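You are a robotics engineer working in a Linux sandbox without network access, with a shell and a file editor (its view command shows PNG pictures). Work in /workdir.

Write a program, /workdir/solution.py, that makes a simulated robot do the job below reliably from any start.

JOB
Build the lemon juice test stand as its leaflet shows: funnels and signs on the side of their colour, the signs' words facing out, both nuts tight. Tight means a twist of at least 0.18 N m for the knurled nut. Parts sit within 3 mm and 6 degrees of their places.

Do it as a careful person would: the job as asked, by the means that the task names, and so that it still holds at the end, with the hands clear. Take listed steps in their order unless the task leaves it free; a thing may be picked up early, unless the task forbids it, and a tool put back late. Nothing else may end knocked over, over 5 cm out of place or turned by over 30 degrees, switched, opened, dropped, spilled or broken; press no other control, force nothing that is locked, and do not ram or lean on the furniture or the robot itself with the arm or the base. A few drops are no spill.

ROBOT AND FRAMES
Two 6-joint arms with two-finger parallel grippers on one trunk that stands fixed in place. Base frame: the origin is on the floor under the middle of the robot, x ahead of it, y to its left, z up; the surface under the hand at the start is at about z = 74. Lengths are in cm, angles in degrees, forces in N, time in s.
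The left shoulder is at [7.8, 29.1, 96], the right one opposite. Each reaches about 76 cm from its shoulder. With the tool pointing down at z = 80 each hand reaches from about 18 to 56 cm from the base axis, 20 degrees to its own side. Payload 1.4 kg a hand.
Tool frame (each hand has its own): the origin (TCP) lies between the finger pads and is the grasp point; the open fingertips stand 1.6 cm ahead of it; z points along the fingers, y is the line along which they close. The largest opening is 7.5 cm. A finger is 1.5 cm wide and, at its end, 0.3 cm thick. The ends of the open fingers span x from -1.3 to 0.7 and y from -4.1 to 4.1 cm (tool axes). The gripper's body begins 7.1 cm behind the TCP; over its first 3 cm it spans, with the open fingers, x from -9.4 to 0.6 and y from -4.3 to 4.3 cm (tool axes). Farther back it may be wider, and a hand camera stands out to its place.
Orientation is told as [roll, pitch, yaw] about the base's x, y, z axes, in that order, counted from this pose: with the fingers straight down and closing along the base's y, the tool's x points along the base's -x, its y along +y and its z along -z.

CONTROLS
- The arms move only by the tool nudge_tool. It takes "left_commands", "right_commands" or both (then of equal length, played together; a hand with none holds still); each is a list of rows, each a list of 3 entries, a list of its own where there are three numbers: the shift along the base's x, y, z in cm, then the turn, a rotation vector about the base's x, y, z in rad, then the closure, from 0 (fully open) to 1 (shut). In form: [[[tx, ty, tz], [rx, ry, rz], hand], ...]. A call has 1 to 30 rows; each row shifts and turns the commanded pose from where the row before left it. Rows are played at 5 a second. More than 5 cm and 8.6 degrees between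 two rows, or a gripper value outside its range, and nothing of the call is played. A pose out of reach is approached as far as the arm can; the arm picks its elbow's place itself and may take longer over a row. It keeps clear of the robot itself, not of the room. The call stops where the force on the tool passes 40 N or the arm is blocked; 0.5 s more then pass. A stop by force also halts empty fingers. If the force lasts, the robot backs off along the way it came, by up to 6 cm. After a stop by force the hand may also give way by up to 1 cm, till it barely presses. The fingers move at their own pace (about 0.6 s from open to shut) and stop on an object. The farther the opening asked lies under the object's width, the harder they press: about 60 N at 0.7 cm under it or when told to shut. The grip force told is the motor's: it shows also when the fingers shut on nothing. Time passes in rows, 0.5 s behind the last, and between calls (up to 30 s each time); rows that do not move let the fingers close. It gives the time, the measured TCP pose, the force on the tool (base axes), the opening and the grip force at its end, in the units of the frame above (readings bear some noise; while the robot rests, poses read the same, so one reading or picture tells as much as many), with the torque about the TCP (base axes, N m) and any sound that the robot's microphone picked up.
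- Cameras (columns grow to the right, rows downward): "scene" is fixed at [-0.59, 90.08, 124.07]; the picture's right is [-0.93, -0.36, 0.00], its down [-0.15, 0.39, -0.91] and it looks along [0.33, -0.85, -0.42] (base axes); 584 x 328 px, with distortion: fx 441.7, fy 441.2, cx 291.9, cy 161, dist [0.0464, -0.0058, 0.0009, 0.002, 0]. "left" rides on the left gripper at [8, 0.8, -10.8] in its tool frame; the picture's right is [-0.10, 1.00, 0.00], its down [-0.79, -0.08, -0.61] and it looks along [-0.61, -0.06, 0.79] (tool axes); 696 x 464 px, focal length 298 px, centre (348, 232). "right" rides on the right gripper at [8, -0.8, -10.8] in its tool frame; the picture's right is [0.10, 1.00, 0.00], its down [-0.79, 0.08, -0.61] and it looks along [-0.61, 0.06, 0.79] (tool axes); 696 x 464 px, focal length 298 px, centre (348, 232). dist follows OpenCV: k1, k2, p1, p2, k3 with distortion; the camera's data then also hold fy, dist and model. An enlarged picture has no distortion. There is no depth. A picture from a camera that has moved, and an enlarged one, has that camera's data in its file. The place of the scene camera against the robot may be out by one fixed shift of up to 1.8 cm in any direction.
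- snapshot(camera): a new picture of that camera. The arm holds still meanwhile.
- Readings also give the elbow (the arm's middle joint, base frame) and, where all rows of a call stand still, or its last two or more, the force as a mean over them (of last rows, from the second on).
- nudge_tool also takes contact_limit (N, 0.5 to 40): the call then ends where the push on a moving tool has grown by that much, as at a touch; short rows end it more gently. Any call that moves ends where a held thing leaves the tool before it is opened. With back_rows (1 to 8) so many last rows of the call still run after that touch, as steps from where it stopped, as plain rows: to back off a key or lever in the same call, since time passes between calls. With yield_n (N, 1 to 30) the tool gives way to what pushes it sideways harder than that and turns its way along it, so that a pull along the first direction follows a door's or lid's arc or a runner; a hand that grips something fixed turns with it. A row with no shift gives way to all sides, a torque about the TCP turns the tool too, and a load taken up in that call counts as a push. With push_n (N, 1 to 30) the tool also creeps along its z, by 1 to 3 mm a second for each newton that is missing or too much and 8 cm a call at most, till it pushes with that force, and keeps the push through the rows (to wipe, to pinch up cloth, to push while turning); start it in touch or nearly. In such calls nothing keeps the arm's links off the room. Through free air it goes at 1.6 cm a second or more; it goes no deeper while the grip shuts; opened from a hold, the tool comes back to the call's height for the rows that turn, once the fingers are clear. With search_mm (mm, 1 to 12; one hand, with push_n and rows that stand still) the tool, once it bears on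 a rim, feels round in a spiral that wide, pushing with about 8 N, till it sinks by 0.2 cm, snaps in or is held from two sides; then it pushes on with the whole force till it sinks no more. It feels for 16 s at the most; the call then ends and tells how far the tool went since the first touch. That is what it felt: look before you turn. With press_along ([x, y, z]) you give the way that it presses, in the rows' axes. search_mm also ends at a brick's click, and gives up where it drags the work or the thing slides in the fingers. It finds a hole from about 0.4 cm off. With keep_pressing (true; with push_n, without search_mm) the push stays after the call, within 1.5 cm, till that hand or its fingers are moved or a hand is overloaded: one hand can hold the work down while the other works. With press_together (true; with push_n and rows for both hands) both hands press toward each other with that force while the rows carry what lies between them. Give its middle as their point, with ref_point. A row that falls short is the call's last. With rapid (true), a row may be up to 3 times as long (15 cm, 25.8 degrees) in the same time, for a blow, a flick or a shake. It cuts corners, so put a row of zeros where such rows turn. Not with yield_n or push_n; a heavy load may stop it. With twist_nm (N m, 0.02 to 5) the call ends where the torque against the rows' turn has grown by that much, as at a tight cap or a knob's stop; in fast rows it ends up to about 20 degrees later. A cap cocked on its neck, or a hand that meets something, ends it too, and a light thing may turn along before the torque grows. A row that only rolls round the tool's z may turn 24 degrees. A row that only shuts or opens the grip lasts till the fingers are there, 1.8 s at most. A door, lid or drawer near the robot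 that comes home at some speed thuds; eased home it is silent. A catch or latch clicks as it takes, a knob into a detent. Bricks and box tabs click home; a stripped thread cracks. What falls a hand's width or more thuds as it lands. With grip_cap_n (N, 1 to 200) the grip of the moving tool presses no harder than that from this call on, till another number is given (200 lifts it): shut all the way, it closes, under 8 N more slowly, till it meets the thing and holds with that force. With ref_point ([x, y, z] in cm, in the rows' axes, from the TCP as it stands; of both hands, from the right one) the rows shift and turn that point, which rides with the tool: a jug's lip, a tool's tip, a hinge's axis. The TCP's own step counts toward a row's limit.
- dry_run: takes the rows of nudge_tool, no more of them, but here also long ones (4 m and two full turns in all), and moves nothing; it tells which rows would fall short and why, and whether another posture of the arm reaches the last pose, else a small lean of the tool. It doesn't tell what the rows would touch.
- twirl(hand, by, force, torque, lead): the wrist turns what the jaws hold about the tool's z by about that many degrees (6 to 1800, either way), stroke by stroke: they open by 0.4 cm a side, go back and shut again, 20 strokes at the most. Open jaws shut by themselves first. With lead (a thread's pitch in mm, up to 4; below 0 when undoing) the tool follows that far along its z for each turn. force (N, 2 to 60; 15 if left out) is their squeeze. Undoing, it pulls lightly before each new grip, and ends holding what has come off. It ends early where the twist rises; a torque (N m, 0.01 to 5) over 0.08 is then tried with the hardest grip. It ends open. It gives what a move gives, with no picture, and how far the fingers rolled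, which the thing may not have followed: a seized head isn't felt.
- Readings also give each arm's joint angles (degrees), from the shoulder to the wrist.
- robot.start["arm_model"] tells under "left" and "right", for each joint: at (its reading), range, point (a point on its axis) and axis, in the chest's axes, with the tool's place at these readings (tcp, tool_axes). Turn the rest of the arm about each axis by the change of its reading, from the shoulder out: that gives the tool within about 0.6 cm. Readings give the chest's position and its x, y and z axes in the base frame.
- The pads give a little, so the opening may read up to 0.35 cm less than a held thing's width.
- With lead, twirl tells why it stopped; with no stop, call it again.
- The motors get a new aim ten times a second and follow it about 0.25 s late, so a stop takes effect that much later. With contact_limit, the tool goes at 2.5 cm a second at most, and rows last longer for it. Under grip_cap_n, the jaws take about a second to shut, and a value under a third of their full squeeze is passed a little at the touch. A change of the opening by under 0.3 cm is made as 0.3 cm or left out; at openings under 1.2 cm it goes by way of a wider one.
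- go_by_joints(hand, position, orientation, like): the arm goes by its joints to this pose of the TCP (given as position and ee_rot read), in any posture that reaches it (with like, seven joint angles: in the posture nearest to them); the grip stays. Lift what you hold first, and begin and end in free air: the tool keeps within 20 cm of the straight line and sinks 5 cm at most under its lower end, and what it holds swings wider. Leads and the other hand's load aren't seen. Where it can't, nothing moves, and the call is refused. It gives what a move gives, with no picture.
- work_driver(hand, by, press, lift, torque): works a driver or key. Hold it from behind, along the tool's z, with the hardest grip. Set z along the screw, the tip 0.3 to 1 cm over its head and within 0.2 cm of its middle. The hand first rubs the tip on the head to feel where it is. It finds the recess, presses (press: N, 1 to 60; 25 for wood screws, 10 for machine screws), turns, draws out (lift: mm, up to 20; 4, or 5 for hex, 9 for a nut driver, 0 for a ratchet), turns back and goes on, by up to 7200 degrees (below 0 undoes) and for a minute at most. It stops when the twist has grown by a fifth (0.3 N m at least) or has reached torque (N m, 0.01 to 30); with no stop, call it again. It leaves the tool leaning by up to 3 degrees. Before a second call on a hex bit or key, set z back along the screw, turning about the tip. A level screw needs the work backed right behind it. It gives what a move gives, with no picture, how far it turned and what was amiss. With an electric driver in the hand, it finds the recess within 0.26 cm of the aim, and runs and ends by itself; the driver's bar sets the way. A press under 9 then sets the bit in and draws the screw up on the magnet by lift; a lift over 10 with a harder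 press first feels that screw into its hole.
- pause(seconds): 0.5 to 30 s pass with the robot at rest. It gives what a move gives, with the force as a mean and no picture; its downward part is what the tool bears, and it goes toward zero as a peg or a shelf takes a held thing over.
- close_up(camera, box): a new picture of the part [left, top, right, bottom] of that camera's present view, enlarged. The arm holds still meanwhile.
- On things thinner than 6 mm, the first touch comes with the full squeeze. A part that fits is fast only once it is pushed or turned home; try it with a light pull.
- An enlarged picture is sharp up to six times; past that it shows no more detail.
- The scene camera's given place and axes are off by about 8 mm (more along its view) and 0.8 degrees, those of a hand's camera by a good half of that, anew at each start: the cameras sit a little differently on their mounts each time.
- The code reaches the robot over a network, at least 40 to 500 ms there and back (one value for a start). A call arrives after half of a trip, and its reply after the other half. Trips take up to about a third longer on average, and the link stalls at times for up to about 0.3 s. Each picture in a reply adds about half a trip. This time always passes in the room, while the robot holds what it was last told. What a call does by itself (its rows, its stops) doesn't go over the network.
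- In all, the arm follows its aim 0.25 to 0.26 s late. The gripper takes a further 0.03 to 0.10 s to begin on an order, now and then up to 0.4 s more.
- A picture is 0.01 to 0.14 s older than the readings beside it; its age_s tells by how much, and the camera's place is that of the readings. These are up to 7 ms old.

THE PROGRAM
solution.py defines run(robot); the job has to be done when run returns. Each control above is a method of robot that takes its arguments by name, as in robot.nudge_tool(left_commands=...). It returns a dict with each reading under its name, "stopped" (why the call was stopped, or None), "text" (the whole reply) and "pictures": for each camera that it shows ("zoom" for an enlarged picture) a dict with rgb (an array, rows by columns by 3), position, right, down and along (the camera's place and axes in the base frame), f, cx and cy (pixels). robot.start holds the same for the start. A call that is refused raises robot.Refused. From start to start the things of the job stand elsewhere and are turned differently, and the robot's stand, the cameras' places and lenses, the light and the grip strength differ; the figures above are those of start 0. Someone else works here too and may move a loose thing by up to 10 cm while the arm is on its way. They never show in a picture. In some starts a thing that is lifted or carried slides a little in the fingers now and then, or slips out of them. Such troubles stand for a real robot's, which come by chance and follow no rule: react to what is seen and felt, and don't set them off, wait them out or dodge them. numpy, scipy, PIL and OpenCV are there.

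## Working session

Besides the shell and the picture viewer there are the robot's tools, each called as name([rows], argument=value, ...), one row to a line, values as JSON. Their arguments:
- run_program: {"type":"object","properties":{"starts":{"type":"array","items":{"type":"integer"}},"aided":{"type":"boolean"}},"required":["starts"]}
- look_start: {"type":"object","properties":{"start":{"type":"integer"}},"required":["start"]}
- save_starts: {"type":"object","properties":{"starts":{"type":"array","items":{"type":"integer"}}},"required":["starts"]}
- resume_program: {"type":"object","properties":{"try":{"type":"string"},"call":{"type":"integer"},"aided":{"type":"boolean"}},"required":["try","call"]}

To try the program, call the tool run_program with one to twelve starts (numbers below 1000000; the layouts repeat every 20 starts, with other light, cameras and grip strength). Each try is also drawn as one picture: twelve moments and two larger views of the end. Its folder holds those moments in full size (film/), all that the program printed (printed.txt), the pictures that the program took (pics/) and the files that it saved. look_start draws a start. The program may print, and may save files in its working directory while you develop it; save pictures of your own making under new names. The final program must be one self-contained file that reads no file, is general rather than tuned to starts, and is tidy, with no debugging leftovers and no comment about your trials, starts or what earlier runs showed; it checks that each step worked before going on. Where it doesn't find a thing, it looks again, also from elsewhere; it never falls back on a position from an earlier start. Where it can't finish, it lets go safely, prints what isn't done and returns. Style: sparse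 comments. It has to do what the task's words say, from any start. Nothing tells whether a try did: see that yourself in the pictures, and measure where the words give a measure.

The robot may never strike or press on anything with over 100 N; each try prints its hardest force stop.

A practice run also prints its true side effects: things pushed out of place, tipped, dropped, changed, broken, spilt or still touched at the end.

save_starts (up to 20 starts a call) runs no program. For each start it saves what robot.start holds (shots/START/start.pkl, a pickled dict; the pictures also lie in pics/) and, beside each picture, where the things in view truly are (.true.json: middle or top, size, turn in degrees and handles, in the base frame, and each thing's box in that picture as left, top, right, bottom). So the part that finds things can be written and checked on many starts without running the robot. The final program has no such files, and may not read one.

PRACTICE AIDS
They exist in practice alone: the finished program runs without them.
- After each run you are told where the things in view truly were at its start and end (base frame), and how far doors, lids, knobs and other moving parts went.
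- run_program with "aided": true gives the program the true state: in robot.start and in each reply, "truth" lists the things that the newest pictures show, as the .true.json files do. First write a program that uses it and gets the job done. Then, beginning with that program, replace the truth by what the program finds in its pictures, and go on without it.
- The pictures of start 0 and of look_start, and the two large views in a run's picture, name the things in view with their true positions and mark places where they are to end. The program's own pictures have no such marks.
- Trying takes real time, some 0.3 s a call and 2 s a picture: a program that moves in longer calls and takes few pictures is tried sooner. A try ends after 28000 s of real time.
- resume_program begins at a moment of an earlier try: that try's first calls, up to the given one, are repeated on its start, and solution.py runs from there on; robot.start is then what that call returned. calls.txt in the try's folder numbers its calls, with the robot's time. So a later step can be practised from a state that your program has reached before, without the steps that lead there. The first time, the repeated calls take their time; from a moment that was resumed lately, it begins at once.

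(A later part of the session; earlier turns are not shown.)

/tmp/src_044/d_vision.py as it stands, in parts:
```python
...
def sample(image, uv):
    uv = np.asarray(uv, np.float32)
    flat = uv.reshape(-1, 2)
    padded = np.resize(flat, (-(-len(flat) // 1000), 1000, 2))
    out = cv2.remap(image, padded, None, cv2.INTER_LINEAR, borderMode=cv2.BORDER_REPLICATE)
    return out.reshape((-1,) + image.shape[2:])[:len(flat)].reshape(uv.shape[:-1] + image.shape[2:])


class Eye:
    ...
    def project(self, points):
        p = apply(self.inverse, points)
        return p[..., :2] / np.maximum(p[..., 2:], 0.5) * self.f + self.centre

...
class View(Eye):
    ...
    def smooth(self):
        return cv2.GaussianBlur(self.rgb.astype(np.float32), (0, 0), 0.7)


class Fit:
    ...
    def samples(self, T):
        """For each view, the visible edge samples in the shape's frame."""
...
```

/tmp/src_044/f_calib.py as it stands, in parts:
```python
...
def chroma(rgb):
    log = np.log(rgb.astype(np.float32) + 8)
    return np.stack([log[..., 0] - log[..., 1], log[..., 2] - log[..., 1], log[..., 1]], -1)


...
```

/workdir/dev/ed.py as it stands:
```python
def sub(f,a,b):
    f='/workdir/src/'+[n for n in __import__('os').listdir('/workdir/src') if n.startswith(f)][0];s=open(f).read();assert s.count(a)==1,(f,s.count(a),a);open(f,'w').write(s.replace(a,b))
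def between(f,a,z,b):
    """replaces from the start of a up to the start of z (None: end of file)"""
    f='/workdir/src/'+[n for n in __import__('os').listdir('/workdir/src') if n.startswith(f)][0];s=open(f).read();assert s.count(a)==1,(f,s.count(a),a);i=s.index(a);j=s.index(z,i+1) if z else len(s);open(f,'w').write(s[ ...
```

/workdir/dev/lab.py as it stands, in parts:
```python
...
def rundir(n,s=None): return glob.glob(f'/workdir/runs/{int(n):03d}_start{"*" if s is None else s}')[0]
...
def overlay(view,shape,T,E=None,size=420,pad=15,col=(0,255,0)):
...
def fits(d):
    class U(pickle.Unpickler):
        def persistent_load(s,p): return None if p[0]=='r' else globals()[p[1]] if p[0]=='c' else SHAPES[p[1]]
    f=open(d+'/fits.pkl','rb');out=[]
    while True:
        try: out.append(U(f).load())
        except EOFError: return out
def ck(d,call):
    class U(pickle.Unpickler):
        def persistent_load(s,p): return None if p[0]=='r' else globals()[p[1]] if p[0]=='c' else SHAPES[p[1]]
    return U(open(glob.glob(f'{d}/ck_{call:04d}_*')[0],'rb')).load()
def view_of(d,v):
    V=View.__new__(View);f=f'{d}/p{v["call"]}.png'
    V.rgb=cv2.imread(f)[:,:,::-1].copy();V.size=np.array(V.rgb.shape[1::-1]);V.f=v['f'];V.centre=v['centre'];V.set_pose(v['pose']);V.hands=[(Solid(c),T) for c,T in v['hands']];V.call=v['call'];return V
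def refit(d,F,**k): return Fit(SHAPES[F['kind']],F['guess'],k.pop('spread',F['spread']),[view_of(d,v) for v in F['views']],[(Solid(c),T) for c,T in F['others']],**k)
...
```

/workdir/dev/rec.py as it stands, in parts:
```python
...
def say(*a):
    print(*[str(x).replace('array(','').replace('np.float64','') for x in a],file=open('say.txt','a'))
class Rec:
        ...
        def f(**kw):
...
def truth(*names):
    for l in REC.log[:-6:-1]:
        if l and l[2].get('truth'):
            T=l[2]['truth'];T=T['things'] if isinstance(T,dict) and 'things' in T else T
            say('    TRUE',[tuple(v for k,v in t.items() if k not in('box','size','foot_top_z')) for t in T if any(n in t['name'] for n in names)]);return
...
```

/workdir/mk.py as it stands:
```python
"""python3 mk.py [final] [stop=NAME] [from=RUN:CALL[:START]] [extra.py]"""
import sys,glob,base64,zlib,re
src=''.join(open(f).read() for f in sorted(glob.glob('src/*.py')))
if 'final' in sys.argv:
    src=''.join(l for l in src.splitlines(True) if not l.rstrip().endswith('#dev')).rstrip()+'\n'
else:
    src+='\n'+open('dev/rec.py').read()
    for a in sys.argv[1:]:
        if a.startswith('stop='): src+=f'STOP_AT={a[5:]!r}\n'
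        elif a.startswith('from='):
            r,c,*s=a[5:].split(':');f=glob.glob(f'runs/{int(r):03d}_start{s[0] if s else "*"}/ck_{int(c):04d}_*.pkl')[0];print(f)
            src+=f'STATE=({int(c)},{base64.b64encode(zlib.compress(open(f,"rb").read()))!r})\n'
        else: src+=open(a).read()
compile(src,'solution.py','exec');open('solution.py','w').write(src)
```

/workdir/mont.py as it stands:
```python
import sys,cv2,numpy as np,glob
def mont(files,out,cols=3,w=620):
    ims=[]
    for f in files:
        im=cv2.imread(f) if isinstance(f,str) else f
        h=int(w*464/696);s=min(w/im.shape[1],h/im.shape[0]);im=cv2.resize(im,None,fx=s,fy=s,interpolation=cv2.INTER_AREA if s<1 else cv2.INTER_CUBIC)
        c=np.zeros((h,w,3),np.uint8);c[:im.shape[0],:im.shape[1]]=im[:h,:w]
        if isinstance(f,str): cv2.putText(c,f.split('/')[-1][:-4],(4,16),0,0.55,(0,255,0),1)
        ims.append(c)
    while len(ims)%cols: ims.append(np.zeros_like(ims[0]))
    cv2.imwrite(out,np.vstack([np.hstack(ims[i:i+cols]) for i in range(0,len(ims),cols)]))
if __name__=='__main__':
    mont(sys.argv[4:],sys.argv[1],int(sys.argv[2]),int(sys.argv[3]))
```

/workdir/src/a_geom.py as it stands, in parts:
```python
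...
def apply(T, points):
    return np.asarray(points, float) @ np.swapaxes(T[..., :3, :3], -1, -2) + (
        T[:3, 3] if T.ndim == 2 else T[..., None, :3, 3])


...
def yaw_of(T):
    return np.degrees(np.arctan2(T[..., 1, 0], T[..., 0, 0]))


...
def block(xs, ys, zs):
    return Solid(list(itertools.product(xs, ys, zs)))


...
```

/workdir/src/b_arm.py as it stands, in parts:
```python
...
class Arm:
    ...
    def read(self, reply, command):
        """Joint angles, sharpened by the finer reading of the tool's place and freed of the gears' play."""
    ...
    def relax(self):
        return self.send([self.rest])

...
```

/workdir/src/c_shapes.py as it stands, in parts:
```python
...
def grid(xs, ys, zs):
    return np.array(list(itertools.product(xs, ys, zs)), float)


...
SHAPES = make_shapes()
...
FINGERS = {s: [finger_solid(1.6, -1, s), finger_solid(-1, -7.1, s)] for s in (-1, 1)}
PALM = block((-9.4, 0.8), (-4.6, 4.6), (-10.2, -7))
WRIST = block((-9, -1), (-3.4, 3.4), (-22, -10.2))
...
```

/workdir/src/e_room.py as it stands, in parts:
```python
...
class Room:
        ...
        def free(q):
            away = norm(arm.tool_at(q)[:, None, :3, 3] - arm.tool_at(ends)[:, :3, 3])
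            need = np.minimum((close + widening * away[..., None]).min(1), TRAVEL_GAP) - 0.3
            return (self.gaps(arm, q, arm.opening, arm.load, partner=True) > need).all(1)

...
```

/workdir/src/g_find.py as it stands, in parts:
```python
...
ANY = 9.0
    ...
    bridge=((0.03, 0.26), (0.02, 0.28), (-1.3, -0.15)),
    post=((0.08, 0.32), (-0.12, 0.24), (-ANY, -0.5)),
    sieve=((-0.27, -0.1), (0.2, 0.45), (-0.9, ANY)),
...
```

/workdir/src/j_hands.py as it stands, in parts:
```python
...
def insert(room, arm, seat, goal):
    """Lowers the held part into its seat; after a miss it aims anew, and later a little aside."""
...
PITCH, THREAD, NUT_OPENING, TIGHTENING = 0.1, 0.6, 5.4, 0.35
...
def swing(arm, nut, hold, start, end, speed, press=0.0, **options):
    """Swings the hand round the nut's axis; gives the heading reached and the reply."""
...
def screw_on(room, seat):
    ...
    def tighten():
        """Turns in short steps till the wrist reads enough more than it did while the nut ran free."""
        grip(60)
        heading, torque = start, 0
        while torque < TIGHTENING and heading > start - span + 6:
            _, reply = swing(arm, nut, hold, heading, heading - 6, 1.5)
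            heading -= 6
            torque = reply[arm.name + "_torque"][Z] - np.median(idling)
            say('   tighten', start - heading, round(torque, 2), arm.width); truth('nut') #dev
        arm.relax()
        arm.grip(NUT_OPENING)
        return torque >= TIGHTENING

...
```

```bash
cd /workdir && cat src/i_survey.py; python3 - <<'E'
import sys;sys.path.insert(0,'/workdir/dev')
from lab import *
d=rundir(49,125);FS=fits(d);room=ck(d,219)
for c in (245,247,249,251,253,255):
    F=max([F for F in FS if any(v['call']==c for v in F['views'])],key=lambda F:F['match']*(F['pose'][0,3]<35))
    v=view_of(d,[v for v in F['views'] if v['call']==c][0]);P=apply(F['pose'],grid((-.4,0,.4),(-.4,0,.4),range(2,11)))
    t=chroma(sample(v.smooth(),v.project(P)))-room.arms[1].wood;print(c,np.percentile(t,[10,50,90],axis=0).T.round(2).tolist())
E
```

```text
# ---------------------------------------------------------------- the first look round

LOOSE = (("funnel", "red", 1), ("funnel", "blue", 1), ("cone", None, 2), ("sieve", None, 2), ("nut", None, 2), ("glass", None, 2))


def look_from(room, x, y, z, tilt):
    """Both hands go to a place high over the table, mirrored, and take a picture."""
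    paths = {}
    for arm in room.arms:
        postures = arm.joints(shift(x, np.arange(y, 0, -2) * arm.side, z) @ pointing(0, tilt))
        centres, radii = room.balls(arm, postures, FULL_OPENING)
        gaps = np.min([wall.distance(centres) - radii for wall, _ in room.walls], (0, 2))
        paths[arm] = arm.with_lead(arm.timed([postures[np.argmax(gaps > TRAVEL_GAP)]], 3))
    send(paths)
    return [room.look(arm) for arm in room.arms]


def calibrate_on_slab(room):
    views, sightings = [], []

    def add(view):
        views.append(view)
        fit = slab_in(view)
        if fit:
            sightings.append((view, view.inverse @ fit.pose))

    for count, place in enumerate(((25, 27, 107, 0), (33, 25, 109, 25), (30, 18, 108, 12), (36, 20, 104, 20))):
        if count < 2 or len(sightings) < 2:
            for view in look_from(room, *place):
                add(view)
    if not sightings:
        raise Trouble("the slab is nowhere to be seen")
    slab = calibrate(room.arms, sightings, {})
    room.fixtures.append((block((slab[0, 3] + 4, 120), (-70, 70), (60, 108)), np.eye(4)))
    for arm in room.arms:
        room.park(arm.mate)
        for q in telling_postures(room, arm, slab, 7):
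            room.travel(arm, q)
            add(room.look(arm))
    room.park(room.arms[1])
    own = {arm: [view for view in views if view.arm is arm] for arm in room.arms}
    slab = calibrate(room.arms, sightings, {arm: fingers_in(own[arm]) for arm in room.arms})
    say('calibrated', len(sightings), slab[:2, 3], yaw_of(slab), [a.errors for a in room.arms]) #dev
    for view in views:
        tool = view.arm.tool_at(view.posture)
        view.set_pose(tool @ view.arm.camera_mount())
        view.hands = hand_solids(tool, FULL_OPENING)
    for arm in room.arms:
        arm.wood = wood_of(own[arm])
    return slab, views


def take_stock(room, slab, views):
    """Lists the parts that the views show; gives the leaflet's stand, and tells if no part is missing."""
    front, back, right, left = room.table
    area, top = (front + 0.5, min(back, front + 58), right + 1, left - 1), (front + 1, back - 1, right + 1, left - 1)
    room.parts = [Part("slab", slab)]
    leaflet = [(Solid(SHAPES["leaflet"].solids[0].corners * 1.04), find_leaflet(views, slab) @ shift(-0.5, 0, -0.3))]
    bridge = find_bridge(views, area, room.solids() + leaflet)
    if bridge is not None:
        room.parts.append(Part("bridge", bridge))
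    for kind, colour, count in LOOSE:
        if kind == "sieve":
            rack = find_rack(views, area, room.solids() + leaflet)
            if rack is not None:
                room.parts += [Part("rack", rack)] + [Part(k, rack @ T, c) for k, c, T in rack_seats()]
        poses = find_loose(views, Part(kind, None, colour), area, top, room.solids() + leaflet, count)
        room.parts += [Part(kind, pose, colour) for pose in poses]
    return leaflet, len(room.parts) == 17


def survey(room):
    slab, views = calibrate_on_slab(room)
    rounds = (((-24, 18, 100, 0), (-24, 40, 100, 0), (-14, 38, 102, 14)), ((-30, 30, 102, -10), (-12, 20, 104, 25), (-10, 42, 104, 35)))
    room.walls = walls(*np.clip(find_table(views)[2:], (-60, 43), (-43, 60)))
    for places in rounds:
        for ahead, y, z, tilt in places:
            views += look_from(room, np.clip(slab[0, 3] + ahead, 25, 42), y, z, tilt)
        room.table = find_table(views)
        room.walls = walls(*room.table[2:])
        fixtures, complete = take_stock(room, slab, views)
        if complete:
            break
    room.fixtures = fixtures
    say('stock', np.array(room.table), [(p.name, p.pose[:2, 3], round(float(yaw_of(p.pose)))) for p in room.parts]) #dev


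245 [[0.11, 0.13, 0.17], [-0.01, 0.1, 0.14], [-1.08, -0.69, -0.5]]
247 [[0.12, 0.13, 0.16], [0.06, 0.1, 0.12], [-1.07, -0.86, -0.78]]
249 [[0.12, 0.13, 0.15], [0.07, 0.1, 0.13], [-0.95, -0.88, -0.78]]
251 [[0.12, 0.14, 0.16], [0.04, 0.1, 0.12], [-0.87, -0.6, -0.5]]
253 [[0.13, 0.14, 0.16], [0.07, 0.09, 0.11], [-0.75, -0.69, -0.64]]
255 [[0.14, 0.16, 0.17], [0.06, 0.07, 0.1], [-0.44, -0.38, -0.34]]
```

```bash
cd /workdir && python3 - <<'E'
exec(open('/workdir/dev/ed.py').read())
sub('g_', "post=((0.08, 0.32), (-0.12, 0.24), (-ANY, -0.5))", "post=((0.08, 0.32), (-0.12, 0.24), (-ANY, -0.22))")
sub('c_', "PALM = block((-9.4, 0.8), (-4.6, 4.6), (-10.2, -7))", "PALM = block((-9.4, 1.15), (-4.6, 4.6), (-10.2, -6.65))")
sub('j_', '''            say('   tighten', start - heading, round(torque, 2), arm.width); truth('nut') #dev
        arm.relax()''', '''            say('   tighten', start - heading, round(torque, 2), arm.width); truth('nut') #dev
        swing(arm, nut, hold, heading, heading - 6, 1.5)
        arm.relax()''')
sub('j_', '''"""Turns in short steps till the wrist reads enough more than it did while the nut ran free."""''', '''"""Turns in short steps till the wrist reads enough more than it did while the nut ran free, and one step on."""''')
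sub('j_', "while torque < TIGHTENING and heading > start - span + 6:", "while torque < TIGHTENING and heading > start - span + 11:")
E
grep -n "PALM" src/*.py | cut -c1-140
python3 - <<'E'
import sys;sys.path.insert(0,'/workdir/dev')
from lab import *
ims=[]
for s,c0,c1 in ((131,790,799),(124,720,729)):
  d=rundir(49,s);FS=fits(d)
  G=[F for F in FS if F['kind']=='funnel' and c0<F['views'][0]['call']<=c1][-3:]
  for F in (G[0],G[2]):
    v=view_of(d,F['views'][0]);f=refit(d,F);ims.append(overlay(v,SHAPES['funnel'],F['pose'],f.samples(F['pose'])[0],size=500));print(s,v.call,yaw_of(F['pose']))
  G=[F for F in FS if F['kind']=='bridge' and c0<F['views'][0]['call']<=c1];print([yaw_of(F['pose']).round(1) for F in G],yaw_of(ck(d,c1).parts[0].pose))
mont(ims,'v/a.png',2,750)
E
```

```text
src/c_shapes.py:166:PALM = block((-9.4, 1.15), (-4.6, 4.6), (-10.2, -6.65))
src/c_shapes.py:172:    return [(PALM, T), (WRIST, T)] + [(f, T @ shift(y=s * opening / 2)) for s in (-1, 1) for f in FINGERS[s]]
src/f_calib.py:52:    shape = Shape([PALM], [finger_edges(FULL_OPENING)], None)
131 795 82.41306693194504
131 799 84.67284869554639
[np.float64(82.5)] 82.31710500807448
124 725 -86.53845389340685
124 729 -85.52678721429677
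[np.float64(93.4)] -86.71772916263433
```

View /workdir/v/a.png

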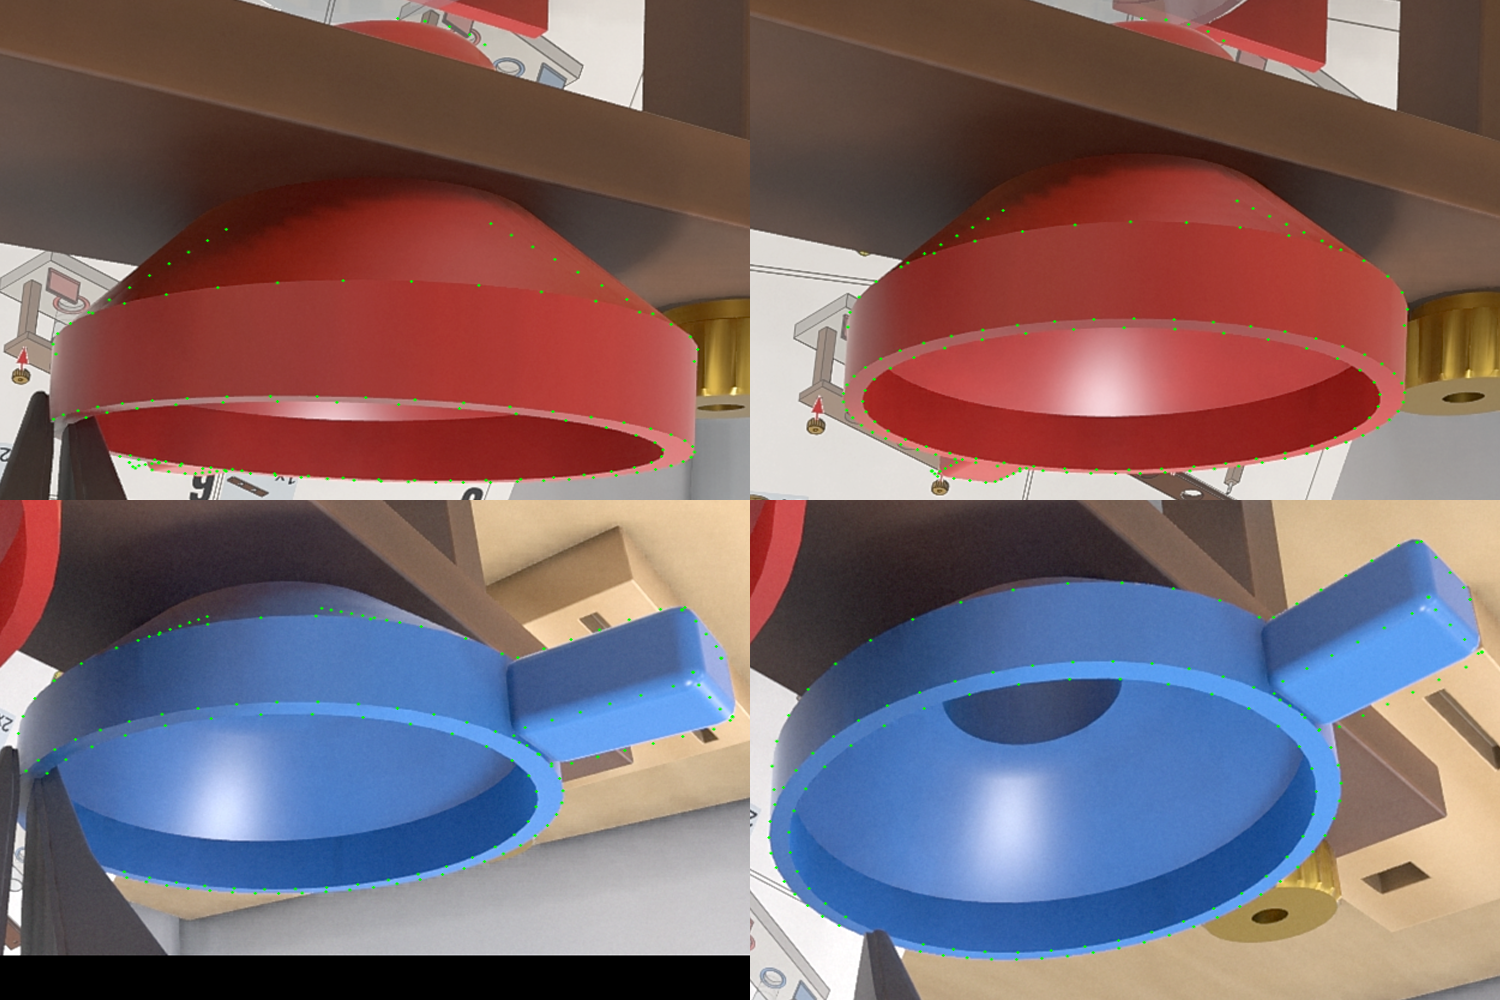

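```bash
cd /workdir && sed -n 44,62p src/f_calib.py; python3 - <<'E'
import glob,re,collections,numpy as np
R=collections.defaultdict(list)
for f in glob.glob('runs/04[4-9]*/say.txt'):
    L=open(f).read().split('\n')
    for i,l in enumerate(L):
        if l.startswith('    result'):
            k=[m for m in L[i-4:i] if m.startswith('    see')][-1].split()
            k=k[2] if k[1] in('red','blue') else k[1]
            v=np.array(l[l.index('[')+1:l.index(']')].split(),float)
            p=dict(funnel=360,sieve=90,cone=90,post=90,sign=360,bridge=180).get(k)
            if p: R[k].append(abs((v[5]+p/2)%p-p/2))
for k,v in R.items(): print(k,len(v),np.percentile(v,[50,90]).round(1),np.sort(v)[-8:].round(1))
E
```

```text
def fingers_in(views):
    """The tool's pose in its camera, from the fingertips in the mean of several pictures."""
    first = views[0]
    arm = first.arm
    picture = dict(rgb=np.mean([v.rgb for v in views], 0), f=first.f, cx=first.centre[0] + 0.5, cy=first.centre[1] + 0.5)
    view = View(picture, arm, [])
    view.set_pose(arm.mount)
    shape = Shape([PALM], [finger_edges(FULL_OPENING)], None)
    fit = Fit(shape, np.eye(4), spread_in(arm.mount, np.eye(4), ERROR_SIZES[9:]), [view])
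    return inv(arm.mount) @ fit.pose if fit.match > 0.5 else None


def calibrate(arms, sightings, fingers):
    """Sets the arms' errors so that all sightings agree on one level slab, and returns its pose."""
    def slab_by(view, seen, errors):
        return view.arm.tool_at(view.posture, errors) @ view.arm.camera_mount(errors) @ seen

    def residuals(x):
sign 93 [0.3 0.6] [0.6 0.7 0.7 0.8 0.9 1.1 1.2 2.1]
post 94 [0.3 1.1] [1.3 1.4 1.4 1.5 1.5 1.5 1.7 1.7]
bridge 46 [0.1 0.4] [0.4 0.4 0.4 0.4 0.5 0.5 0.5 0.7]
funnel 87 [0.2 1.3] [1.4 1.6 1.7 1.8 1.8 1.9 2.2 2.4]
sieve 86 [0.4 1.1] [1.1 1.2 1.3 1.3 1.4 1.5 1.9 2.1]
cone 84 [0.1 0.5] [0.6 0.6 0.6 0.6 0.6 0.7 2.6 2.8]
```

```bash
cd /workdir && python3 mk.py && python3 dev/mock.py 5 2>&1 | tail -1
```

```text
layout 5 sim 1546 calls 1090 cpu 62
```

run_program(starts=[132,133,134,135,136,137,138,139,143,145,153,155])

```text
start 132: the program ran to its end; ended at 1950 s after 907 calls; force stops 0; side effects: none; picture: runs/050_start132/film.png
truly, at the start (base frame, cm): marble slab middle [53.2, -4.1, 75.1], turned -82.0 degrees; funnel bridge middle [40.1, -5.6, 74.6], turned -90.0 degrees; square post middle [53.8, 27.1, 81.4], turned -79.0 degrees; test glass middle [68.5, 37.5, 77.8], turned -29.0 degrees; blue sign middle [49.7, 18.1, 77.7], turned -79.0 degrees; blue funnel middle [72.2, -43.9, 76.7], turned 67.0 degrees; pip sieve middle [50.3, -40.1, 75.6], turned -23.0 degrees; reamer cone middle [31.5, -8.8, 76.7], turned -2.0 degrees; square post middle [55.2, 20.0, 81.4], turned -79.0 degrees; test glass middle [50.0, 38.3, 77.8], turned 62.0 degrees; red sign middle [48.0, 26.7, 77.7], turned -79.0 degrees; red funnel middle [64.6, -30.0, 76.7], turned -109.0 degrees;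 pip sieve middle [37.3, -43.4, 75.6], turned 157.0 degrees; reamer cone middle [36.9, -25.3, 76.7], turned 122.0 degrees; knurled nut middle [41.0, 12.9, 74.8], turned -76.0 degrees; knurled nut middle [38.1, 18.8, 74.8], turned -146.0 degrees
truly, at the end (base frame, cm): marble slab middle [53.2, -4.1, 75.1], turned -82.0 degrees; funnel bridge middle [54.1, -4.1, 87.0], turned -82.0 degrees; square post middle [52.5, 8.3, 81.6], turned -84.0 degrees; test glass middle [53.6, 1.1, 79.3], turned -67.0 degrees; blue sign middle [47.6, 6.0, 77.5], turned -82.0 degrees; blue funnel middle [52.5, 1.0, 87.9], turned -82.0 degrees; pip sieve middle [54.7, -9.2, 91.2], turned 7.0 degrees; reamer cone middle [54.7, -9.2, 92.7], turned 7.0 degrees; square post middle [55.9, -16.3, 81.6], turned -174.0 degrees; test glass middle [55.0, -9.2, 79.3], turned 8.0 degrees; red sign middle [50.6, -15.5, 77.5], turned -82.0 degrees; red funnel middle [53.9, -9.3, 87.9], turned -82.0 degrees; pip sieve middle [53.4, 1.2, 91.2], turned -173.0 degrees; reamer cone middle [53.4, 1.2, 92.7], turned -173.0 degrees; knurled nut middle [55.9, -16.3, 88.4], turned -131.0 degrees; knurled nut middle [52.5, 8.3, 88.4], turned -72.0 degrees
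The stand is built.

start 133: the program ran to its end; ended at 2597 s after 1334 calls; force stops 0; side effects: none; picture: runs/050_start133/film.png
truly, at the start (base frame, cm): marble slab middle [63.7, 3.2, 75.1], turned 94.0 degrees; funnel bridge middle [47.8, 8.5, 74.6], turned -77.0 degrees; square post middle [65.9, 32.9, 81.4], turned -93.0 degrees; test glass middle [42.6, 30.5, 77.8], turned 28.0 degrees; blue sign middle [59.7, 25.2, 77.7], turned -93.0 degrees; blue funnel middle [68.9, -35.6, 76.7], turned 107.0 degrees; pip sieve middle [52.6, -24.9, 75.6], turned -69.0 degrees; reamer cone middle [45.6, -13.4, 76.7], turned -91.0 degrees; square post middle [65.5, 25.7, 81.4], turned -93.0 degrees; test glass middle [52.3, 35.1, 77.8], turned -139.0 degrees; red sign middle [60.1, 34.0, 77.7], turned -93.0 degrees; red funnel middle [67.7, -22.1, 76.7], turned 124.0 degrees; pip sieve middle [52.7, -43.4, 75.6], turned 151.0 degrees; reamer cone middle [35.3, -4.6, 76.7], turned -138.0 degrees; knurled nut middle [52.6, 27.6, 74.8], turned -127.0 degrees; knurled nut middle [42.7, 43.1, 74.8], turned -141.0 degrees
truly, at the end (base frame, cm): marble slab middle [63.7, 3.2, 75.1], turned 94.0 degrees; funnel bridge middle [62.8, 3.2, 87.0], turned -86.0 degrees; square post middle [63.5, -9.3, 81.6], turned -179.0 degrees; test glass middle [63.0, -2.0, 79.3], turned 2.0 degrees; blue sign middle [68.6, -7.3, 77.5], turned 93.0 degrees; blue funnel middle [64.1, -1.8, 87.9], turned 98.0 degrees; pip sieve middle [62.2, 8.5, 91.2], turned 2.0 degrees; reamer cone middle [62.2, 8.4, 92.7], turned 2.0 degrees; square post middle [61.9, 15.6, 81.6], turned -88.0 degrees; test glass middle [62.4, 8.3, 79.3], turned -164.0 degrees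; red sign middle [67.0, 14.3, 77.5], turned 94.0 degrees; red funnel middle [63.3, 8.6, 87.9], turned 96.0 degrees; pip sieve middle [63.3, -2.0, 91.2], turned -176.0 degrees; reamer cone middle [63.3, -1.9, 92.7], turned -176.0 degrees; knurled nut middle [61.9, 15.6, 88.4], turned -168.0 degrees; knurled nut middle [63.5, -9.3, 88.4], turned 127.0 degrees
The stand is built.

start 134: the program ran to its end; ended at 1850 s after 938 calls; force stops 0; side effects: none; picture: runs/050_start134/film.png
truly, at the start (base frame, cm): marble slab middle [41.5, -2.4, 75.1], turned -91.0 degrees; funnel bridge middle [30.5, -3.7, 74.6], turned -90.0 degrees; square post middle [51.6, 30.0, 81.4], turned -99.0 degrees; test glass middle [26.0, 15.2, 77.8], turned -179.0 degrees; blue sign middle [44.6, 23.1, 77.7], turned -99.0 degrees; blue funnel middle [61.3, -40.5, 76.7], turned 179.0 degrees; pip sieve middle [34.5, -25.9, 75.6], turned -113.0 degrees; reamer cone middle [54.2, -5.6, 76.7], turned 87.0 degrees; square post middle [50.5, 22.9, 81.4], turned -99.0 degrees; test glass middle [29.4, 34.8, 77.8], turned -97.0 degrees; red sign middle [46.1, 31.8, 77.7], turned -99.0 degrees; red funnel middle [50.6, -26.9, 76.7], turned 89.0 degrees; pip sieve middle [33.4, -46.8, 75.6], turned 117.0 degrees; reamer cone middle [22.9, -10.4, 76.7], turned -73.0 degrees; knurled nut middle [29.5, 22.9, 74.8], turned -105.0 degrees; knurled nut middle [44.5, 44.1, 74.8], turned -76.0 degrees
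truly, at the end (base frame, cm): marble slab middle [41.5, -2.4, 75.1], turned -91.0 degrees; funnel bridge middle [42.5, -2.4, 87.0], turned -91.0 degrees; square post middle [42.8, 10.0, 81.6], turned -93.0 degrees; test glass middle [42.3, -7.6, 79.3], turned 149.0 degrees; blue sign middle [37.6, 8.5, 77.5], turned -91.0 degrees; blue funnel middle [41.6, 2.8, 87.9], turned -89.0 degrees; pip sieve middle [42.4, -7.8, 91.2], turned -94.0 degrees; reamer cone middle [42.4, -7.8, 92.7], turned 86.0 degrees; square post middle [42.3, -14.8, 81.6], turned -93.0 degrees; test glass middle [42.6, 2.9, 79.3], turned -143.0 degrees; red sign middle [37.1, -13.0, 77.5], turned -91.0 degrees; red funnel middle [41.6, -7.7, 87.9], turned -89.0 degrees; pip sieve middle [42.5, 2.8, 91.2], turned 178.0 degrees; reamer cone middle [42.5, 2.8, 92.7], turned -2.0 degrees; knurled nut middle [42.3, -14.8, 88.4], turned 83.0 degrees; knurled nut middle [42.8, 10.0, 88.4], turned -37.0 degrees
The stand is built.

start 135: the program ran to its end; ended at 1981 s after 1021 calls; force stops 0; side effects: none; picture: runs/050_start135/film.png
truly, at the start (base frame, cm): marble slab middle [58.6, -1.8, 75.1], turned -90.0 degrees; funnel bridge middle [38.8, -3.0, 74.6], turned -91.0 degrees; square post middle [64.9, 31.2, 81.4], turned -98.0 degrees; test glass middle [41.4, 31.2, 77.8], turned 77.0 degrees; blue sign middle [58.1, 24.0, 77.7], turned -98.0 degrees; blue funnel middle [65.4, -44.0, 76.7], turned -26.0 degrees; pip sieve middle [47.1, -26.5, 75.6], turned -74.0 degrees; reamer cone middle [35.6, -28.9, 76.7], turned -111.0 degrees; square post middle [64.0, 24.0, 81.4], turned -98.0 degrees; test glass middle [51.6, 27.7, 77.8], turned -79.0 degrees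; red sign middle [59.3, 32.8, 77.7], turned -98.0 degrees; red funnel middle [62.8, -26.6, 76.7], turned 96.0 degrees; pip sieve middle [45.3, -40.5, 75.6], turned 86.0 degrees; reamer cone middle [35.1, -38.7, 76.7], turned -136.0 degrees; knurled nut middle [45.1, -6.9, 74.8], turned 65.0 degrees; knurled nut middle [31.0, -5.6, 74.8], turned -174.0 degrees
truly, at the end (base frame, cm): marble slab middle [58.6, -1.8, 75.1], turned -90.0 degrees; funnel bridge middle [59.6, -1.8, 87.0], turned -89.0 degrees; square post middle [59.6, 10.7, 81.6], turned -92.0 degrees; test glass middle [59.6, 3.3, 79.3], turned 49.0 degrees; blue sign middle [54.4, 8.9, 77.5], turned -90.0 degrees; blue funnel middle [58.5, 3.5, 87.9], turned -90.0 degrees; pip sieve middle [59.8, -6.9, 91.2], turned -91.0 degrees; reamer cone middle [35.6, -28.9, 76.7], turned -111.0 degrees; square post middle [59.7, -14.4, 81.6], turned 178.0 degrees; test glass middle [59.7, -7.1, 79.3], turned -137.0 degrees; red sign middle [54.5, -12.7, 77.5], turned -90.0 degrees; red funnel middle [58.8, -7.0, 87.9], turned -90.0 degrees; pip sieve middle [37.0, -7.6, 75.6], turned 118.0 degrees; reamer cone middle [35.1, -38.7, 76.7], turned -136.0 degrees; knurled nut middle [59.7, -14.4, 88.4], turned 22.0 degrees; knurled nut middle [59.6, 10.7, 88.4], turned -177.0 degrees
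Stopped: no grasp gets the sieve to its place.
Not done: sieve on the blue side, cone on the red side, cone on the blue side

start 136: the program ran to its end; ended at 2122 s after 864 calls; force stops 0; side effects: none; picture: runs/050_start136/film.png
truly, at the start (base frame, cm): marble slab middle [49.2, 11.6, 75.1], turned -87.0 degrees; funnel bridge middle [32.5, 11.2, 74.6], turned -88.0 degrees; square post middle [50.5, 40.8, 81.4], turned -91.0 degrees; test glass middle [22.4, 17.8, 77.8], turned 78.0 degrees; blue sign middle [44.6, 32.8, 77.7], turned -91.0 degrees; blue funnel middle [57.2, -27.9, 76.7], turned 72.0 degrees; pip sieve middle [34.6, -16.1, 75.6], turned 25.0 degrees; reamer cone middle [22.7, 3.8, 76.7], turned 164.0 degrees; square post middle [50.4, 33.6, 81.4], turned -91.0 degrees; test glass middle [37.7, 37.9, 77.8], turned 58.0 degrees; red sign middle [44.7, 41.6, 77.7], turned -91.0 degrees; red funnel middle [51.1, -12.1, 76.7], turned -99.0 degrees; pip sieve middle [34.7, -30.5, 75.6], turned 97.0 degrees; reamer cone middle [24.2, -19.1, 76.7], turned 15.0 degrees; knurled nut middle [28.9, 51.6, 74.8], turned -150.0 degrees; knurled nut middle [56.4, 40.4, 74.8], turned -71.0 degrees
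truly, at the end (base frame, cm): marble slab middle [49.2, 11.6, 75.1], turned -87.0 degrees; funnel bridge middle [50.1, 11.7, 87.0], turned -87.0 degrees; square post middle [49.6, 24.1, 81.6], turned -89.0 degrees; test glass middle [50.5, 6.5, 79.3], turned 171.0 degrees; blue sign middle [44.6, 22.1, 77.5], turned -87.0 degrees; blue funnel middle [48.9, 16.8, 87.9], turned -91.0 degrees; pip sieve middle [50.4, 6.5, 91.2], turned 93.0 degrees; reamer cone middle [50.4, 6.5, 92.7], turned -177.0 degrees; square post middle [50.9, -0.8, 81.6], turned -89.0 degrees; test glass middle [49.9, 16.9, 79.3], turned 31.0 degrees; red sign middle [45.6, 0.6, 77.5], turned -88.0 degrees; red funnel middle [49.5, 6.5, 87.9], turned -88.0 degrees; pip sieve middle [49.8, 16.9, 91.2], turned 179.0 degrees; reamer cone middle [49.7, 16.8, 92.7], turned 88.0 degrees; knurled nut middle [49.6, 24.1, 88.4], turned 33.0 degrees; knurled nut middle [50.9, -0.8, 88.4], turned -79.0 degrees
The stand is built.

start 137: the program ran to its end; ended at 1944 s after 885 calls; force stops 0; side effects: none; picture: runs/050_start137/film.png
truly, at the start (base frame, cm): marble slab middle [51.7, -1.5, 75.1], turned -95.0 degrees; funnel bridge middle [33.4, -1.1, 74.6], turned 76.0 degrees; square post middle [53.3, 29.4, 81.4], turned -94.0 degrees; test glass middle [57.8, 41.5, 77.8], turned 97.0 degrees; blue sign middle [46.9, 21.8, 77.7], turned -94.0 degrees; blue funnel middle [57.2, -36.8, 76.7], turned -97.0 degrees; pip sieve middle [40.0, -26.0, 75.6], turned -72.0 degrees; reamer cone middle [29.6, -21.2, 76.7], turned -116.0 degrees; square post middle [52.8, 22.2, 81.4], turned -94.0 degrees; test glass middle [30.6, 31.3, 77.8], turned -173.0 degrees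; red sign middle [47.6, 30.6, 77.7], turned -94.0 degrees; red funnel middle [55.6, -24.0, 76.7], turned -106.0 degrees; pip sieve middle [41.4, -43.9, 75.6], turned -159.0 degrees; reamer cone middle [55.2, -48.5, 76.7], turned 119.0 degrees; knurled nut middle [41.0, 17.3, 74.8], turned 141.0 degrees; knurled nut middle [63.9, 39.2, 74.8], turned 81.0 degrees
truly, at the end (base frame, cm): marble slab middle [51.7, -1.5, 75.1], turned -95.0 degrees; funnel bridge middle [52.7, -1.7, 87.0], turned 85.0 degrees; square post middle [53.8, 10.8, 81.6], turned -98.0 degrees; test glass middle [53.2, 3.6, 79.3], turned 62.0 degrees; blue sign middle [48.5, 9.5, 77.5], turned -95.0 degrees; blue funnel middle [52.2, 3.5, 87.9], turned -94.0 degrees; pip sieve middle [52.4, -6.8, 91.2], turned -95.0 degrees; reamer cone middle [52.4, -6.8, 92.7], turned 176.0 degrees; square post middle [51.7, -14.1, 81.6], turned 173.0 degrees; test glass middle [52.3, -6.9, 79.3], turned -163.0 degrees; red sign middle [46.7, -11.9, 77.5], turned -95.0 degrees; red funnel middle [51.4, -6.8, 87.9], turned -93.0 degrees; pip sieve middle [53.1, 3.4, 91.2], turned 176.0 degrees; reamer cone middle [53.1, 3.4, 92.7], turned 176.0 degrees; knurled nut middle [51.7, -14.1, 88.4], turned 61.0 degrees; knurled nut middle [53.8, 10.8, 88.4], turned 9.0 degrees
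The stand is built.

start 138: the program ran to its end; ended at 1678 s after 802 calls; force stops 0; side effects: none; picture: runs/050_start138/film.png
truly, at the start (base frame, cm): marble slab middle [48.4, 1.6, 75.1], turned -91.0 degrees; funnel bridge middle [33.3, 3.9, 74.6], turned -97.0 degrees; test glass middle [28.0, 22.7, 77.8], turned 75.0 degrees; blue sign middle [46.3, 25.3, 77.7], turned -93.0 degrees; blue funnel middle [64.9, -39.6, 76.7], turned -104.0 degrees; pip sieve middle [38.1, -22.4, 75.6], turned -90.0 degrees; reamer cone middle [46.0, -31.5, 76.7], turned 104.0 degrees; square post middle [52.2, 25.7, 81.4], turned -93.0 degrees; test glass middle [38.7, 22.8, 77.8], turned -106.0 degrees; red sign middle [46.9, 34.1, 77.7], turned -93.0 degrees; red funnel middle [52.2, -19.4, 76.7], turned -89.0 degrees; pip sieve middle [41.3, -41.0, 75.6], turned 98.0 degrees; reamer cone middle [27.9, -15.6, 76.7], turned -140.0 degrees; knurled nut middle [29.9, 43.2, 74.8], turned 101.0 degrees; knurled nut middle [33.8, 33.2, 74.8], turned -10.0 degrees; post holder middle [49.7, 29.5, 75.2], turned -93.0 degrees
truly, at the end (base frame, cm): marble slab middle [48.4, 1.6, 75.1], turned -91.0 degrees; funnel bridge middle [49.3, 1.6, 87.0], turned -91.0 degrees; square post middle [49.6, 14.0, 81.6], turned -93.0 degrees; test glass middle [49.4, 6.8, 79.3], turned 90.0 degrees; blue sign middle [44.4, 12.4, 77.5], turned -91.0 degrees; blue funnel middle [48.4, 6.7, 87.9], turned -92.0 degrees; pip sieve middle [49.2, -3.7, 91.2], turned -91.0 degrees; reamer cone middle [49.4, 6.7, 92.7], turned 180.0 degrees; square post middle [49.2, -10.9, 81.6], turned -93.0 degrees; test glass middle [49.3, -3.6, 79.3], turned -120.0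 degrees; red sign middle [43.8, -9.1, 77.5], turned -91.0 degrees; red funnel middle [48.4, -3.6, 87.9], turned -90.0 degrees; pip sieve middle [49.4, 6.7, 91.2], turned 89.0 degrees; reamer cone middle [49.2, -3.7, 92.7], turned 179.0 degrees; knurled nut middle [49.6, 14.0, 88.4], turned -97.0 degrees; knurled nut middle [49.2, -10.9, 88.4], turned -104.0 degrees
The stand is built.

start 139: the program ran to its end; ended at 1818 s after 939 calls; force stops 0; side effects: none; picture: runs/050_start139/film.png
truly, at the start (base frame, cm): marble slab middle [54.9, 7.7, 75.1], turned -85.0 degrees; funnel bridge middle [43.0, 7.7, 74.6], turned -91.0 degrees; square post middle [61.0, 39.3, 81.4], turned -111.0 degrees; test glass middle [72.7, 42.4, 77.8], turned -79.0 degrees; blue sign middle [52.7, 34.0, 77.7], turned -111.0 degrees; blue funnel middle [64.9, -34.3, 76.7], turned 176.0 degrees; pip sieve middle [49.3, -15.6, 75.6], turned -96.0 degrees; reamer cone middle [38.4, -33.7, 76.7], turned 50.0 degrees; square post middle [58.4, 32.6, 81.4], turned -111.0 degrees; test glass middle [42.9, 43.0, 77.8], turned 63.0 degrees; red sign middle [55.9, 42.1, 77.7], turned -111.0 degrees; red funnel middle [61.6, -15.7, 76.7], turned -90.0 degrees; pip sieve middle [49.4, -31.5, 75.6], turned -80.0 degrees; reamer cone middle [36.3, -11.2, 76.7], turned 170.0 degrees; knurled nut middle [34.9, 4.0, 74.8], turned 48.0 degrees; knurled nut middle [34.0, 33.6, 74.8], turned -13.0 degrees
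truly, at the end (base frame, cm): marble slab middle [54.9, 7.7, 75.1], turned -85.0 degrees; funnel bridge middle [55.8, 7.8, 87.0], turned -85.0 degrees; square post middle [54.8, 20.2, 81.6], turned -178.0 degrees; test glass middle [55.5, 13.0, 79.3], turned -60.0 degrees; blue sign middle [49.8, 18.1, 77.5], turned -85.0 degrees; blue funnel middle [54.4, 13.0, 87.9], turned -88.0 degrees; pip sieve middle [56.1, 2.8, 91.2], turned -85.0 degrees; reamer cone middle [55.3, 13.1, 92.7], turned -175.0 degrees; square post middle [57.0, -4.7, 81.6], turned -177.0 degrees; test glass middle [56.4, 2.5, 79.3], turned 21.0 degrees; red sign middle [51.7, -3.5, 77.5], turned -86.0 degrees; red funnel middle [55.3, 2.6, 87.9], turned -85.0 degrees; pip sieve middle [55.2, 13.1, 91.2], turned 5.0 degrees; reamer cone middle [56.2, 2.7, 92.7], turned -175.0 degrees; knurled nut middle [57.0, -4.7, 88.4], turned 4.0 degrees; knurled nut middle [54.8, 20.2, 88.4], turned 55.0 degrees
The stand is built.

start 143: the program ran to its end; ended at 1907 s after 981 calls; force stops 0; side effects: none; picture: runs/050_start143/film.png
truly, at the start (base frame, cm): marble slab middle [58.3, -2.9, 75.1], turned -76.0 degrees; funnel bridge middle [38.9, -14.5, 74.6], turned -91.0 degrees; square post middle [62.1, 32.5, 81.4], turned -74.0 degrees; test glass middle [36.4, 6.2, 77.8], turned 34.0 degrees; blue sign middle [58.7, 23.2, 77.7], turned -74.0 degrees; blue funnel middle [63.3, -38.7, 76.7], turned -70.0 degrees; pip sieve middle [48.3, -27.5, 75.6], turned -89.0 degrees; reamer cone middle [38.7, -35.2, 76.7], turned -153.0 degrees; square post middle [64.1, 25.5, 81.4], turned -74.0 degrees; test glass middle [43.0, 16.4, 77.8], turned 123.0 degrees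; red sign middle [56.3, 31.7, 77.7], turned -74.0 degrees; red funnel middle [60.0, -25.2, 76.7], turned -87.0 degrees; pip sieve middle [49.4, -47.3, 75.6], turned 26.0 degrees; reamer cone middle [35.6, -44.3, 76.7], turned 27.0 degrees; knurled nut middle [46.4, 27.3, 74.8], turned 107.0 degrees; knurled nut middle [36.8, 34.8, 74.8], turned -94.0 degrees
truly, at the end (base frame, cm): marble slab middle [58.3, -2.9, 75.1], turned -76.0 degrees; funnel bridge middle [59.3, -2.6, 87.0], turned -75.0 degrees; square post middle [56.2, 9.5, 81.6], turned -78.0 degrees; test glass middle [60.5, -7.7, 79.3], turned -12.0 degrees; blue sign middle [51.6, 6.6, 77.5], turned -75.0 degrees; blue funnel middle [57.1, 2.3, 87.9], turned -75.0 degrees; pip sieve middle [60.8, -7.7, 91.2], turned -76.0 degrees; reamer cone middle [60.8, -7.7, 92.7], turned -75.0 degrees; square post middle [62.4, -14.8, 81.6], turned -168.0 degrees; test glass middle [57.9, 2.5, 79.3], turned 122.0 degrees; red sign middle [56.9, -14.4, 77.5], turned -76.0 degrees; red funnel middle [59.8, -7.9, 87.9], turned -75.0 degrees; pip sieve middle [58.1, 2.5, 91.2], turned 105.0 degrees; reamer cone middle [58.1, 2.6, 92.7], turned 106.0 degrees; knurled nut middle [56.2, 9.5, 88.4], turned -155.0 degrees; post holder middle [60.5, 28.3, 75.2], turned -75.0 degrees
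The stand is built.

start 145: the program ran to its end; ended at 2325 s after 1156 calls; force stops 0; side effects: none; picture: runs/050_start145/film.png
truly, at the start (base frame, cm): marble slab middle [58.4, -1.2, 75.1], turned -77.0 degrees; funnel bridge middle [42.0, 1.1, 74.6], turned -96.0 degrees; square post middle [68.4, 31.9, 81.4], turned -90.0 degrees; test glass middle [38.9, 27.7, 77.8], turned -57.0 degrees; blue sign middle [62.7, 23.9, 77.7], turned -90.0 degrees; blue funnel middle [69.5, -43.1, 76.7], turned 81.0 degrees; pip sieve middle [42.1, -44.9, 75.6], turned -159.0 degrees; reamer cone middle [38.9, -30.5, 76.7], turned 129.0 degrees; square post middle [68.5, 24.7, 81.4], turned -90.0 degrees; test glass middle [51.0, 35.8, 77.8], turned 174.0 degrees; red sign middle [62.6, 32.7, 77.7], turned -90.0 degrees; red funnel middle [61.9, -24.5, 76.7], turned -83.0 degrees; pip sieve middle [48.9, -25.7, 75.6], turned 3.0 degrees; reamer cone middle [54.1, -50.5, 76.7], turned -141.0 degrees; knurled nut middle [45.3, 22.8, 74.8], turned -81.0 degrees; knurled nut middle [33.7, 12.4, 74.8], turned -95.0 degrees
truly, at the end (base frame, cm): marble slab middle [58.4, -1.2, 75.1], turned -77.0 degrees; funnel bridge middle [59.3, -1.0, 87.0], turned -77.0 degrees; square post middle [56.7, 11.2, 81.6], turned -169.0 degrees; test glass middle [60.5, -6.1, 79.3], turned -91.0 degrees; blue sign middle [52.0, 8.4, 77.5], turned -77.0 degrees; blue funnel middle [57.3, 3.9, 87.9], turned -77.0 degrees; pip sieve middle [58.3, 4.2, 91.2], turned -168.0 degrees; reamer cone middle [60.3, -6.1, 92.7], turned -167.0 degrees; square post middle [62.1, -13.2, 81.6], turned -170.0 degrees; test glass middle [58.2, 4.1, 79.3], turned 140.0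 degrees; red sign middle [56.6, -12.6, 77.5], turned -78.0 degrees; red funnel middle [59.4, -6.3, 87.9], turned -77.0 degrees; pip sieve middle [60.2, -6.1, 91.2], turned 13.0 degrees; reamer cone middle [58.3, 4.3, 92.7], turned -78.0 degrees; knurled nut middle [56.7, 11.2, 88.4], turned -135.0 degrees; knurled nut middle [62.1, -13.2, 88.4], turned -173.0 degrees
The stand is built.

start 153: the program ran to its end; ended at 2386 s after 1160 calls; force stops 0; side effects: none; picture: runs/050_start153/film.png
truly, at the start (base frame, cm): marble slab middle [63.7, 3.2, 75.1], turned 94.0 degrees; funnel bridge middle [47.8, 8.5, 74.6], turned -77.0 degrees; square post middle [65.9, 32.9, 81.4], turned -93.0 degrees; test glass middle [42.6, 30.5, 77.8], turned 28.0 degrees; blue sign middle [59.7, 25.2, 77.7], turned -93.0 degrees; blue funnel middle [68.9, -35.6, 76.7], turned 107.0 degrees; pip sieve middle [52.6, -24.9, 75.6], turned -69.0 degrees; reamer cone middle [45.6, -13.4, 76.7], turned -91.0 degrees; square post middle [65.5, 25.7, 81.4], turned -93.0 degrees; test glass middle [52.3, 35.1, 77.8], turned -139.0 degrees; red sign middle [60.1, 34.0, 77.7], turned -93.0 degrees; red funnel middle [67.7, -22.1, 76.7], turned 124.0 degrees; pip sieve middle [52.7, -43.4, 75.6], turned 151.0 degrees; reamer cone middle [35.3, -4.6, 76.7], turned -138.0 degrees; knurled nut middle [52.6, 27.6, 74.8], turned -127.0 degrees; knurled nut middle [42.7, 43.1, 74.8], turned -141.0 degrees
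truly, at the end (base frame, cm): marble slab middle [63.7, 3.2, 75.1], turned 94.0 degrees; funnel bridge middle [62.7, 3.1, 87.0], turned -86.0 degrees; square post middle [63.5, -9.3, 81.6], turned -179.0 degrees; test glass middle [63.1, -2.0, 79.3], turned 2.0 degrees; blue sign middle [68.6, -7.3, 77.5], turned 93.0 degrees; blue funnel middle [64.1, -1.9, 87.9], turned 94.0 degrees; pip sieve middle [62.5, 8.3, 91.2], turned 4.0 degrees; reamer cone middle [45.6, -13.4, 76.7], turned -91.0 degrees; square post middle [61.9, 15.6, 81.6], turned -88.0 degrees; test glass middle [62.4, 8.3, 79.3], turned -166.0 degrees; red sign middle [67.2, 14.3, 77.5], turned 93.0 degrees; red funnel middle [63.4, 8.3, 87.9], turned 95.0 degrees; pip sieve middle [63.4, -1.9, 91.8], turned -177.0 degrees; reamer cone middle [35.3, -4.6, 76.7], turned -138.0 degrees; knurled nut middle [61.9, 15.6, 88.4], turned -173.0 degrees; knurled nut middle [63.5, -9.3, 88.4], turned 110.0 degrees
Stopped: no grasp gets the sieve to its place.
Not done: sieve on the blue side, cone on the red side, cone on the blue side

start 155: the program ran to its end; ended at 2165 s after 1049 calls; force stops 0; side effects: none; picture: runs/050_start155/film.png
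truly, at the start (base frame, cm): marble slab middle [58.6, -1.8, 75.1], turned -90.0 degrees; funnel bridge middle [38.8, -3.0, 74.6], turned -91.0 degrees; square post middle [64.9, 31.2, 81.4], turned -98.0 degrees; test glass middle [41.4, 31.2, 77.8], turned 77.0 degrees; blue sign middle [58.1, 24.0, 77.7], turned -98.0 degrees; blue funnel middle [65.4, -44.0, 76.7], turned -26.0 degrees; pip sieve middle [47.1, -26.5, 75.6], turned -74.0 degrees; reamer cone middle [35.6, -28.9, 76.7], turned -111.0 degrees; square post middle [64.0, 24.0, 81.4], turned -98.0 degrees; test glass middle [51.6, 27.7, 77.8], turned -79.0 degrees; red sign middle [59.3, 32.8, 77.7], turned -98.0 degrees; red funnel middle [62.8, -26.6, 76.7], turned 96.0 degrees; pip sieve middle [45.3, -40.5, 75.6], turned 86.0 degrees; reamer cone middle [35.1, -38.7, 76.7], turned -136.0 degrees; knurled nut middle [45.1, -6.9, 74.8], turned 65.0 degrees; knurled nut middle [31.0, -5.6, 74.8], turned -174.0 degrees
truly, at the end (base frame, cm): marble slab middle [58.6, -1.8, 75.1], turned -90.0 degrees; funnel bridge middle [59.6, -1.7, 87.0], turned -89.0 degrees; square post middle [59.6, 10.7, 81.6], turned -92.0 degrees; test glass middle [59.5, 3.3, 79.3], turned 63.0 degrees; blue sign middle [54.4, 9.0, 77.5], turned -89.0 degrees; blue funnel middle [58.5, 3.5, 87.9], turned -89.0 degrees; pip sieve middle [59.8, -6.8, 91.2], turned -90.0 degrees; reamer cone middle [59.8, -6.9, 92.7], turned -90.0 degrees; square post middle [59.7, -14.3, 81.6], turned 178.0 degrees; test glass middle [59.6, -7.0, 79.3], turned -122.0 degrees; red sign middle [54.5, -12.6, 77.5], turned -90.0 degrees; red funnel middle [58.8, -6.9, 87.9], turned -90.0 degrees; pip sieve middle [59.4, 3.6, 91.2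], turned 180.0 degrees; reamer cone middle [59.4, 3.6, 92.7], turned 0.0 degrees; knurled nut middle [59.7, -14.3, 88.4], turned 17.0 degrees; knurled nut middle [59.6, 10.7, 88.4], turned -177.0 degrees
The stand is built.
```

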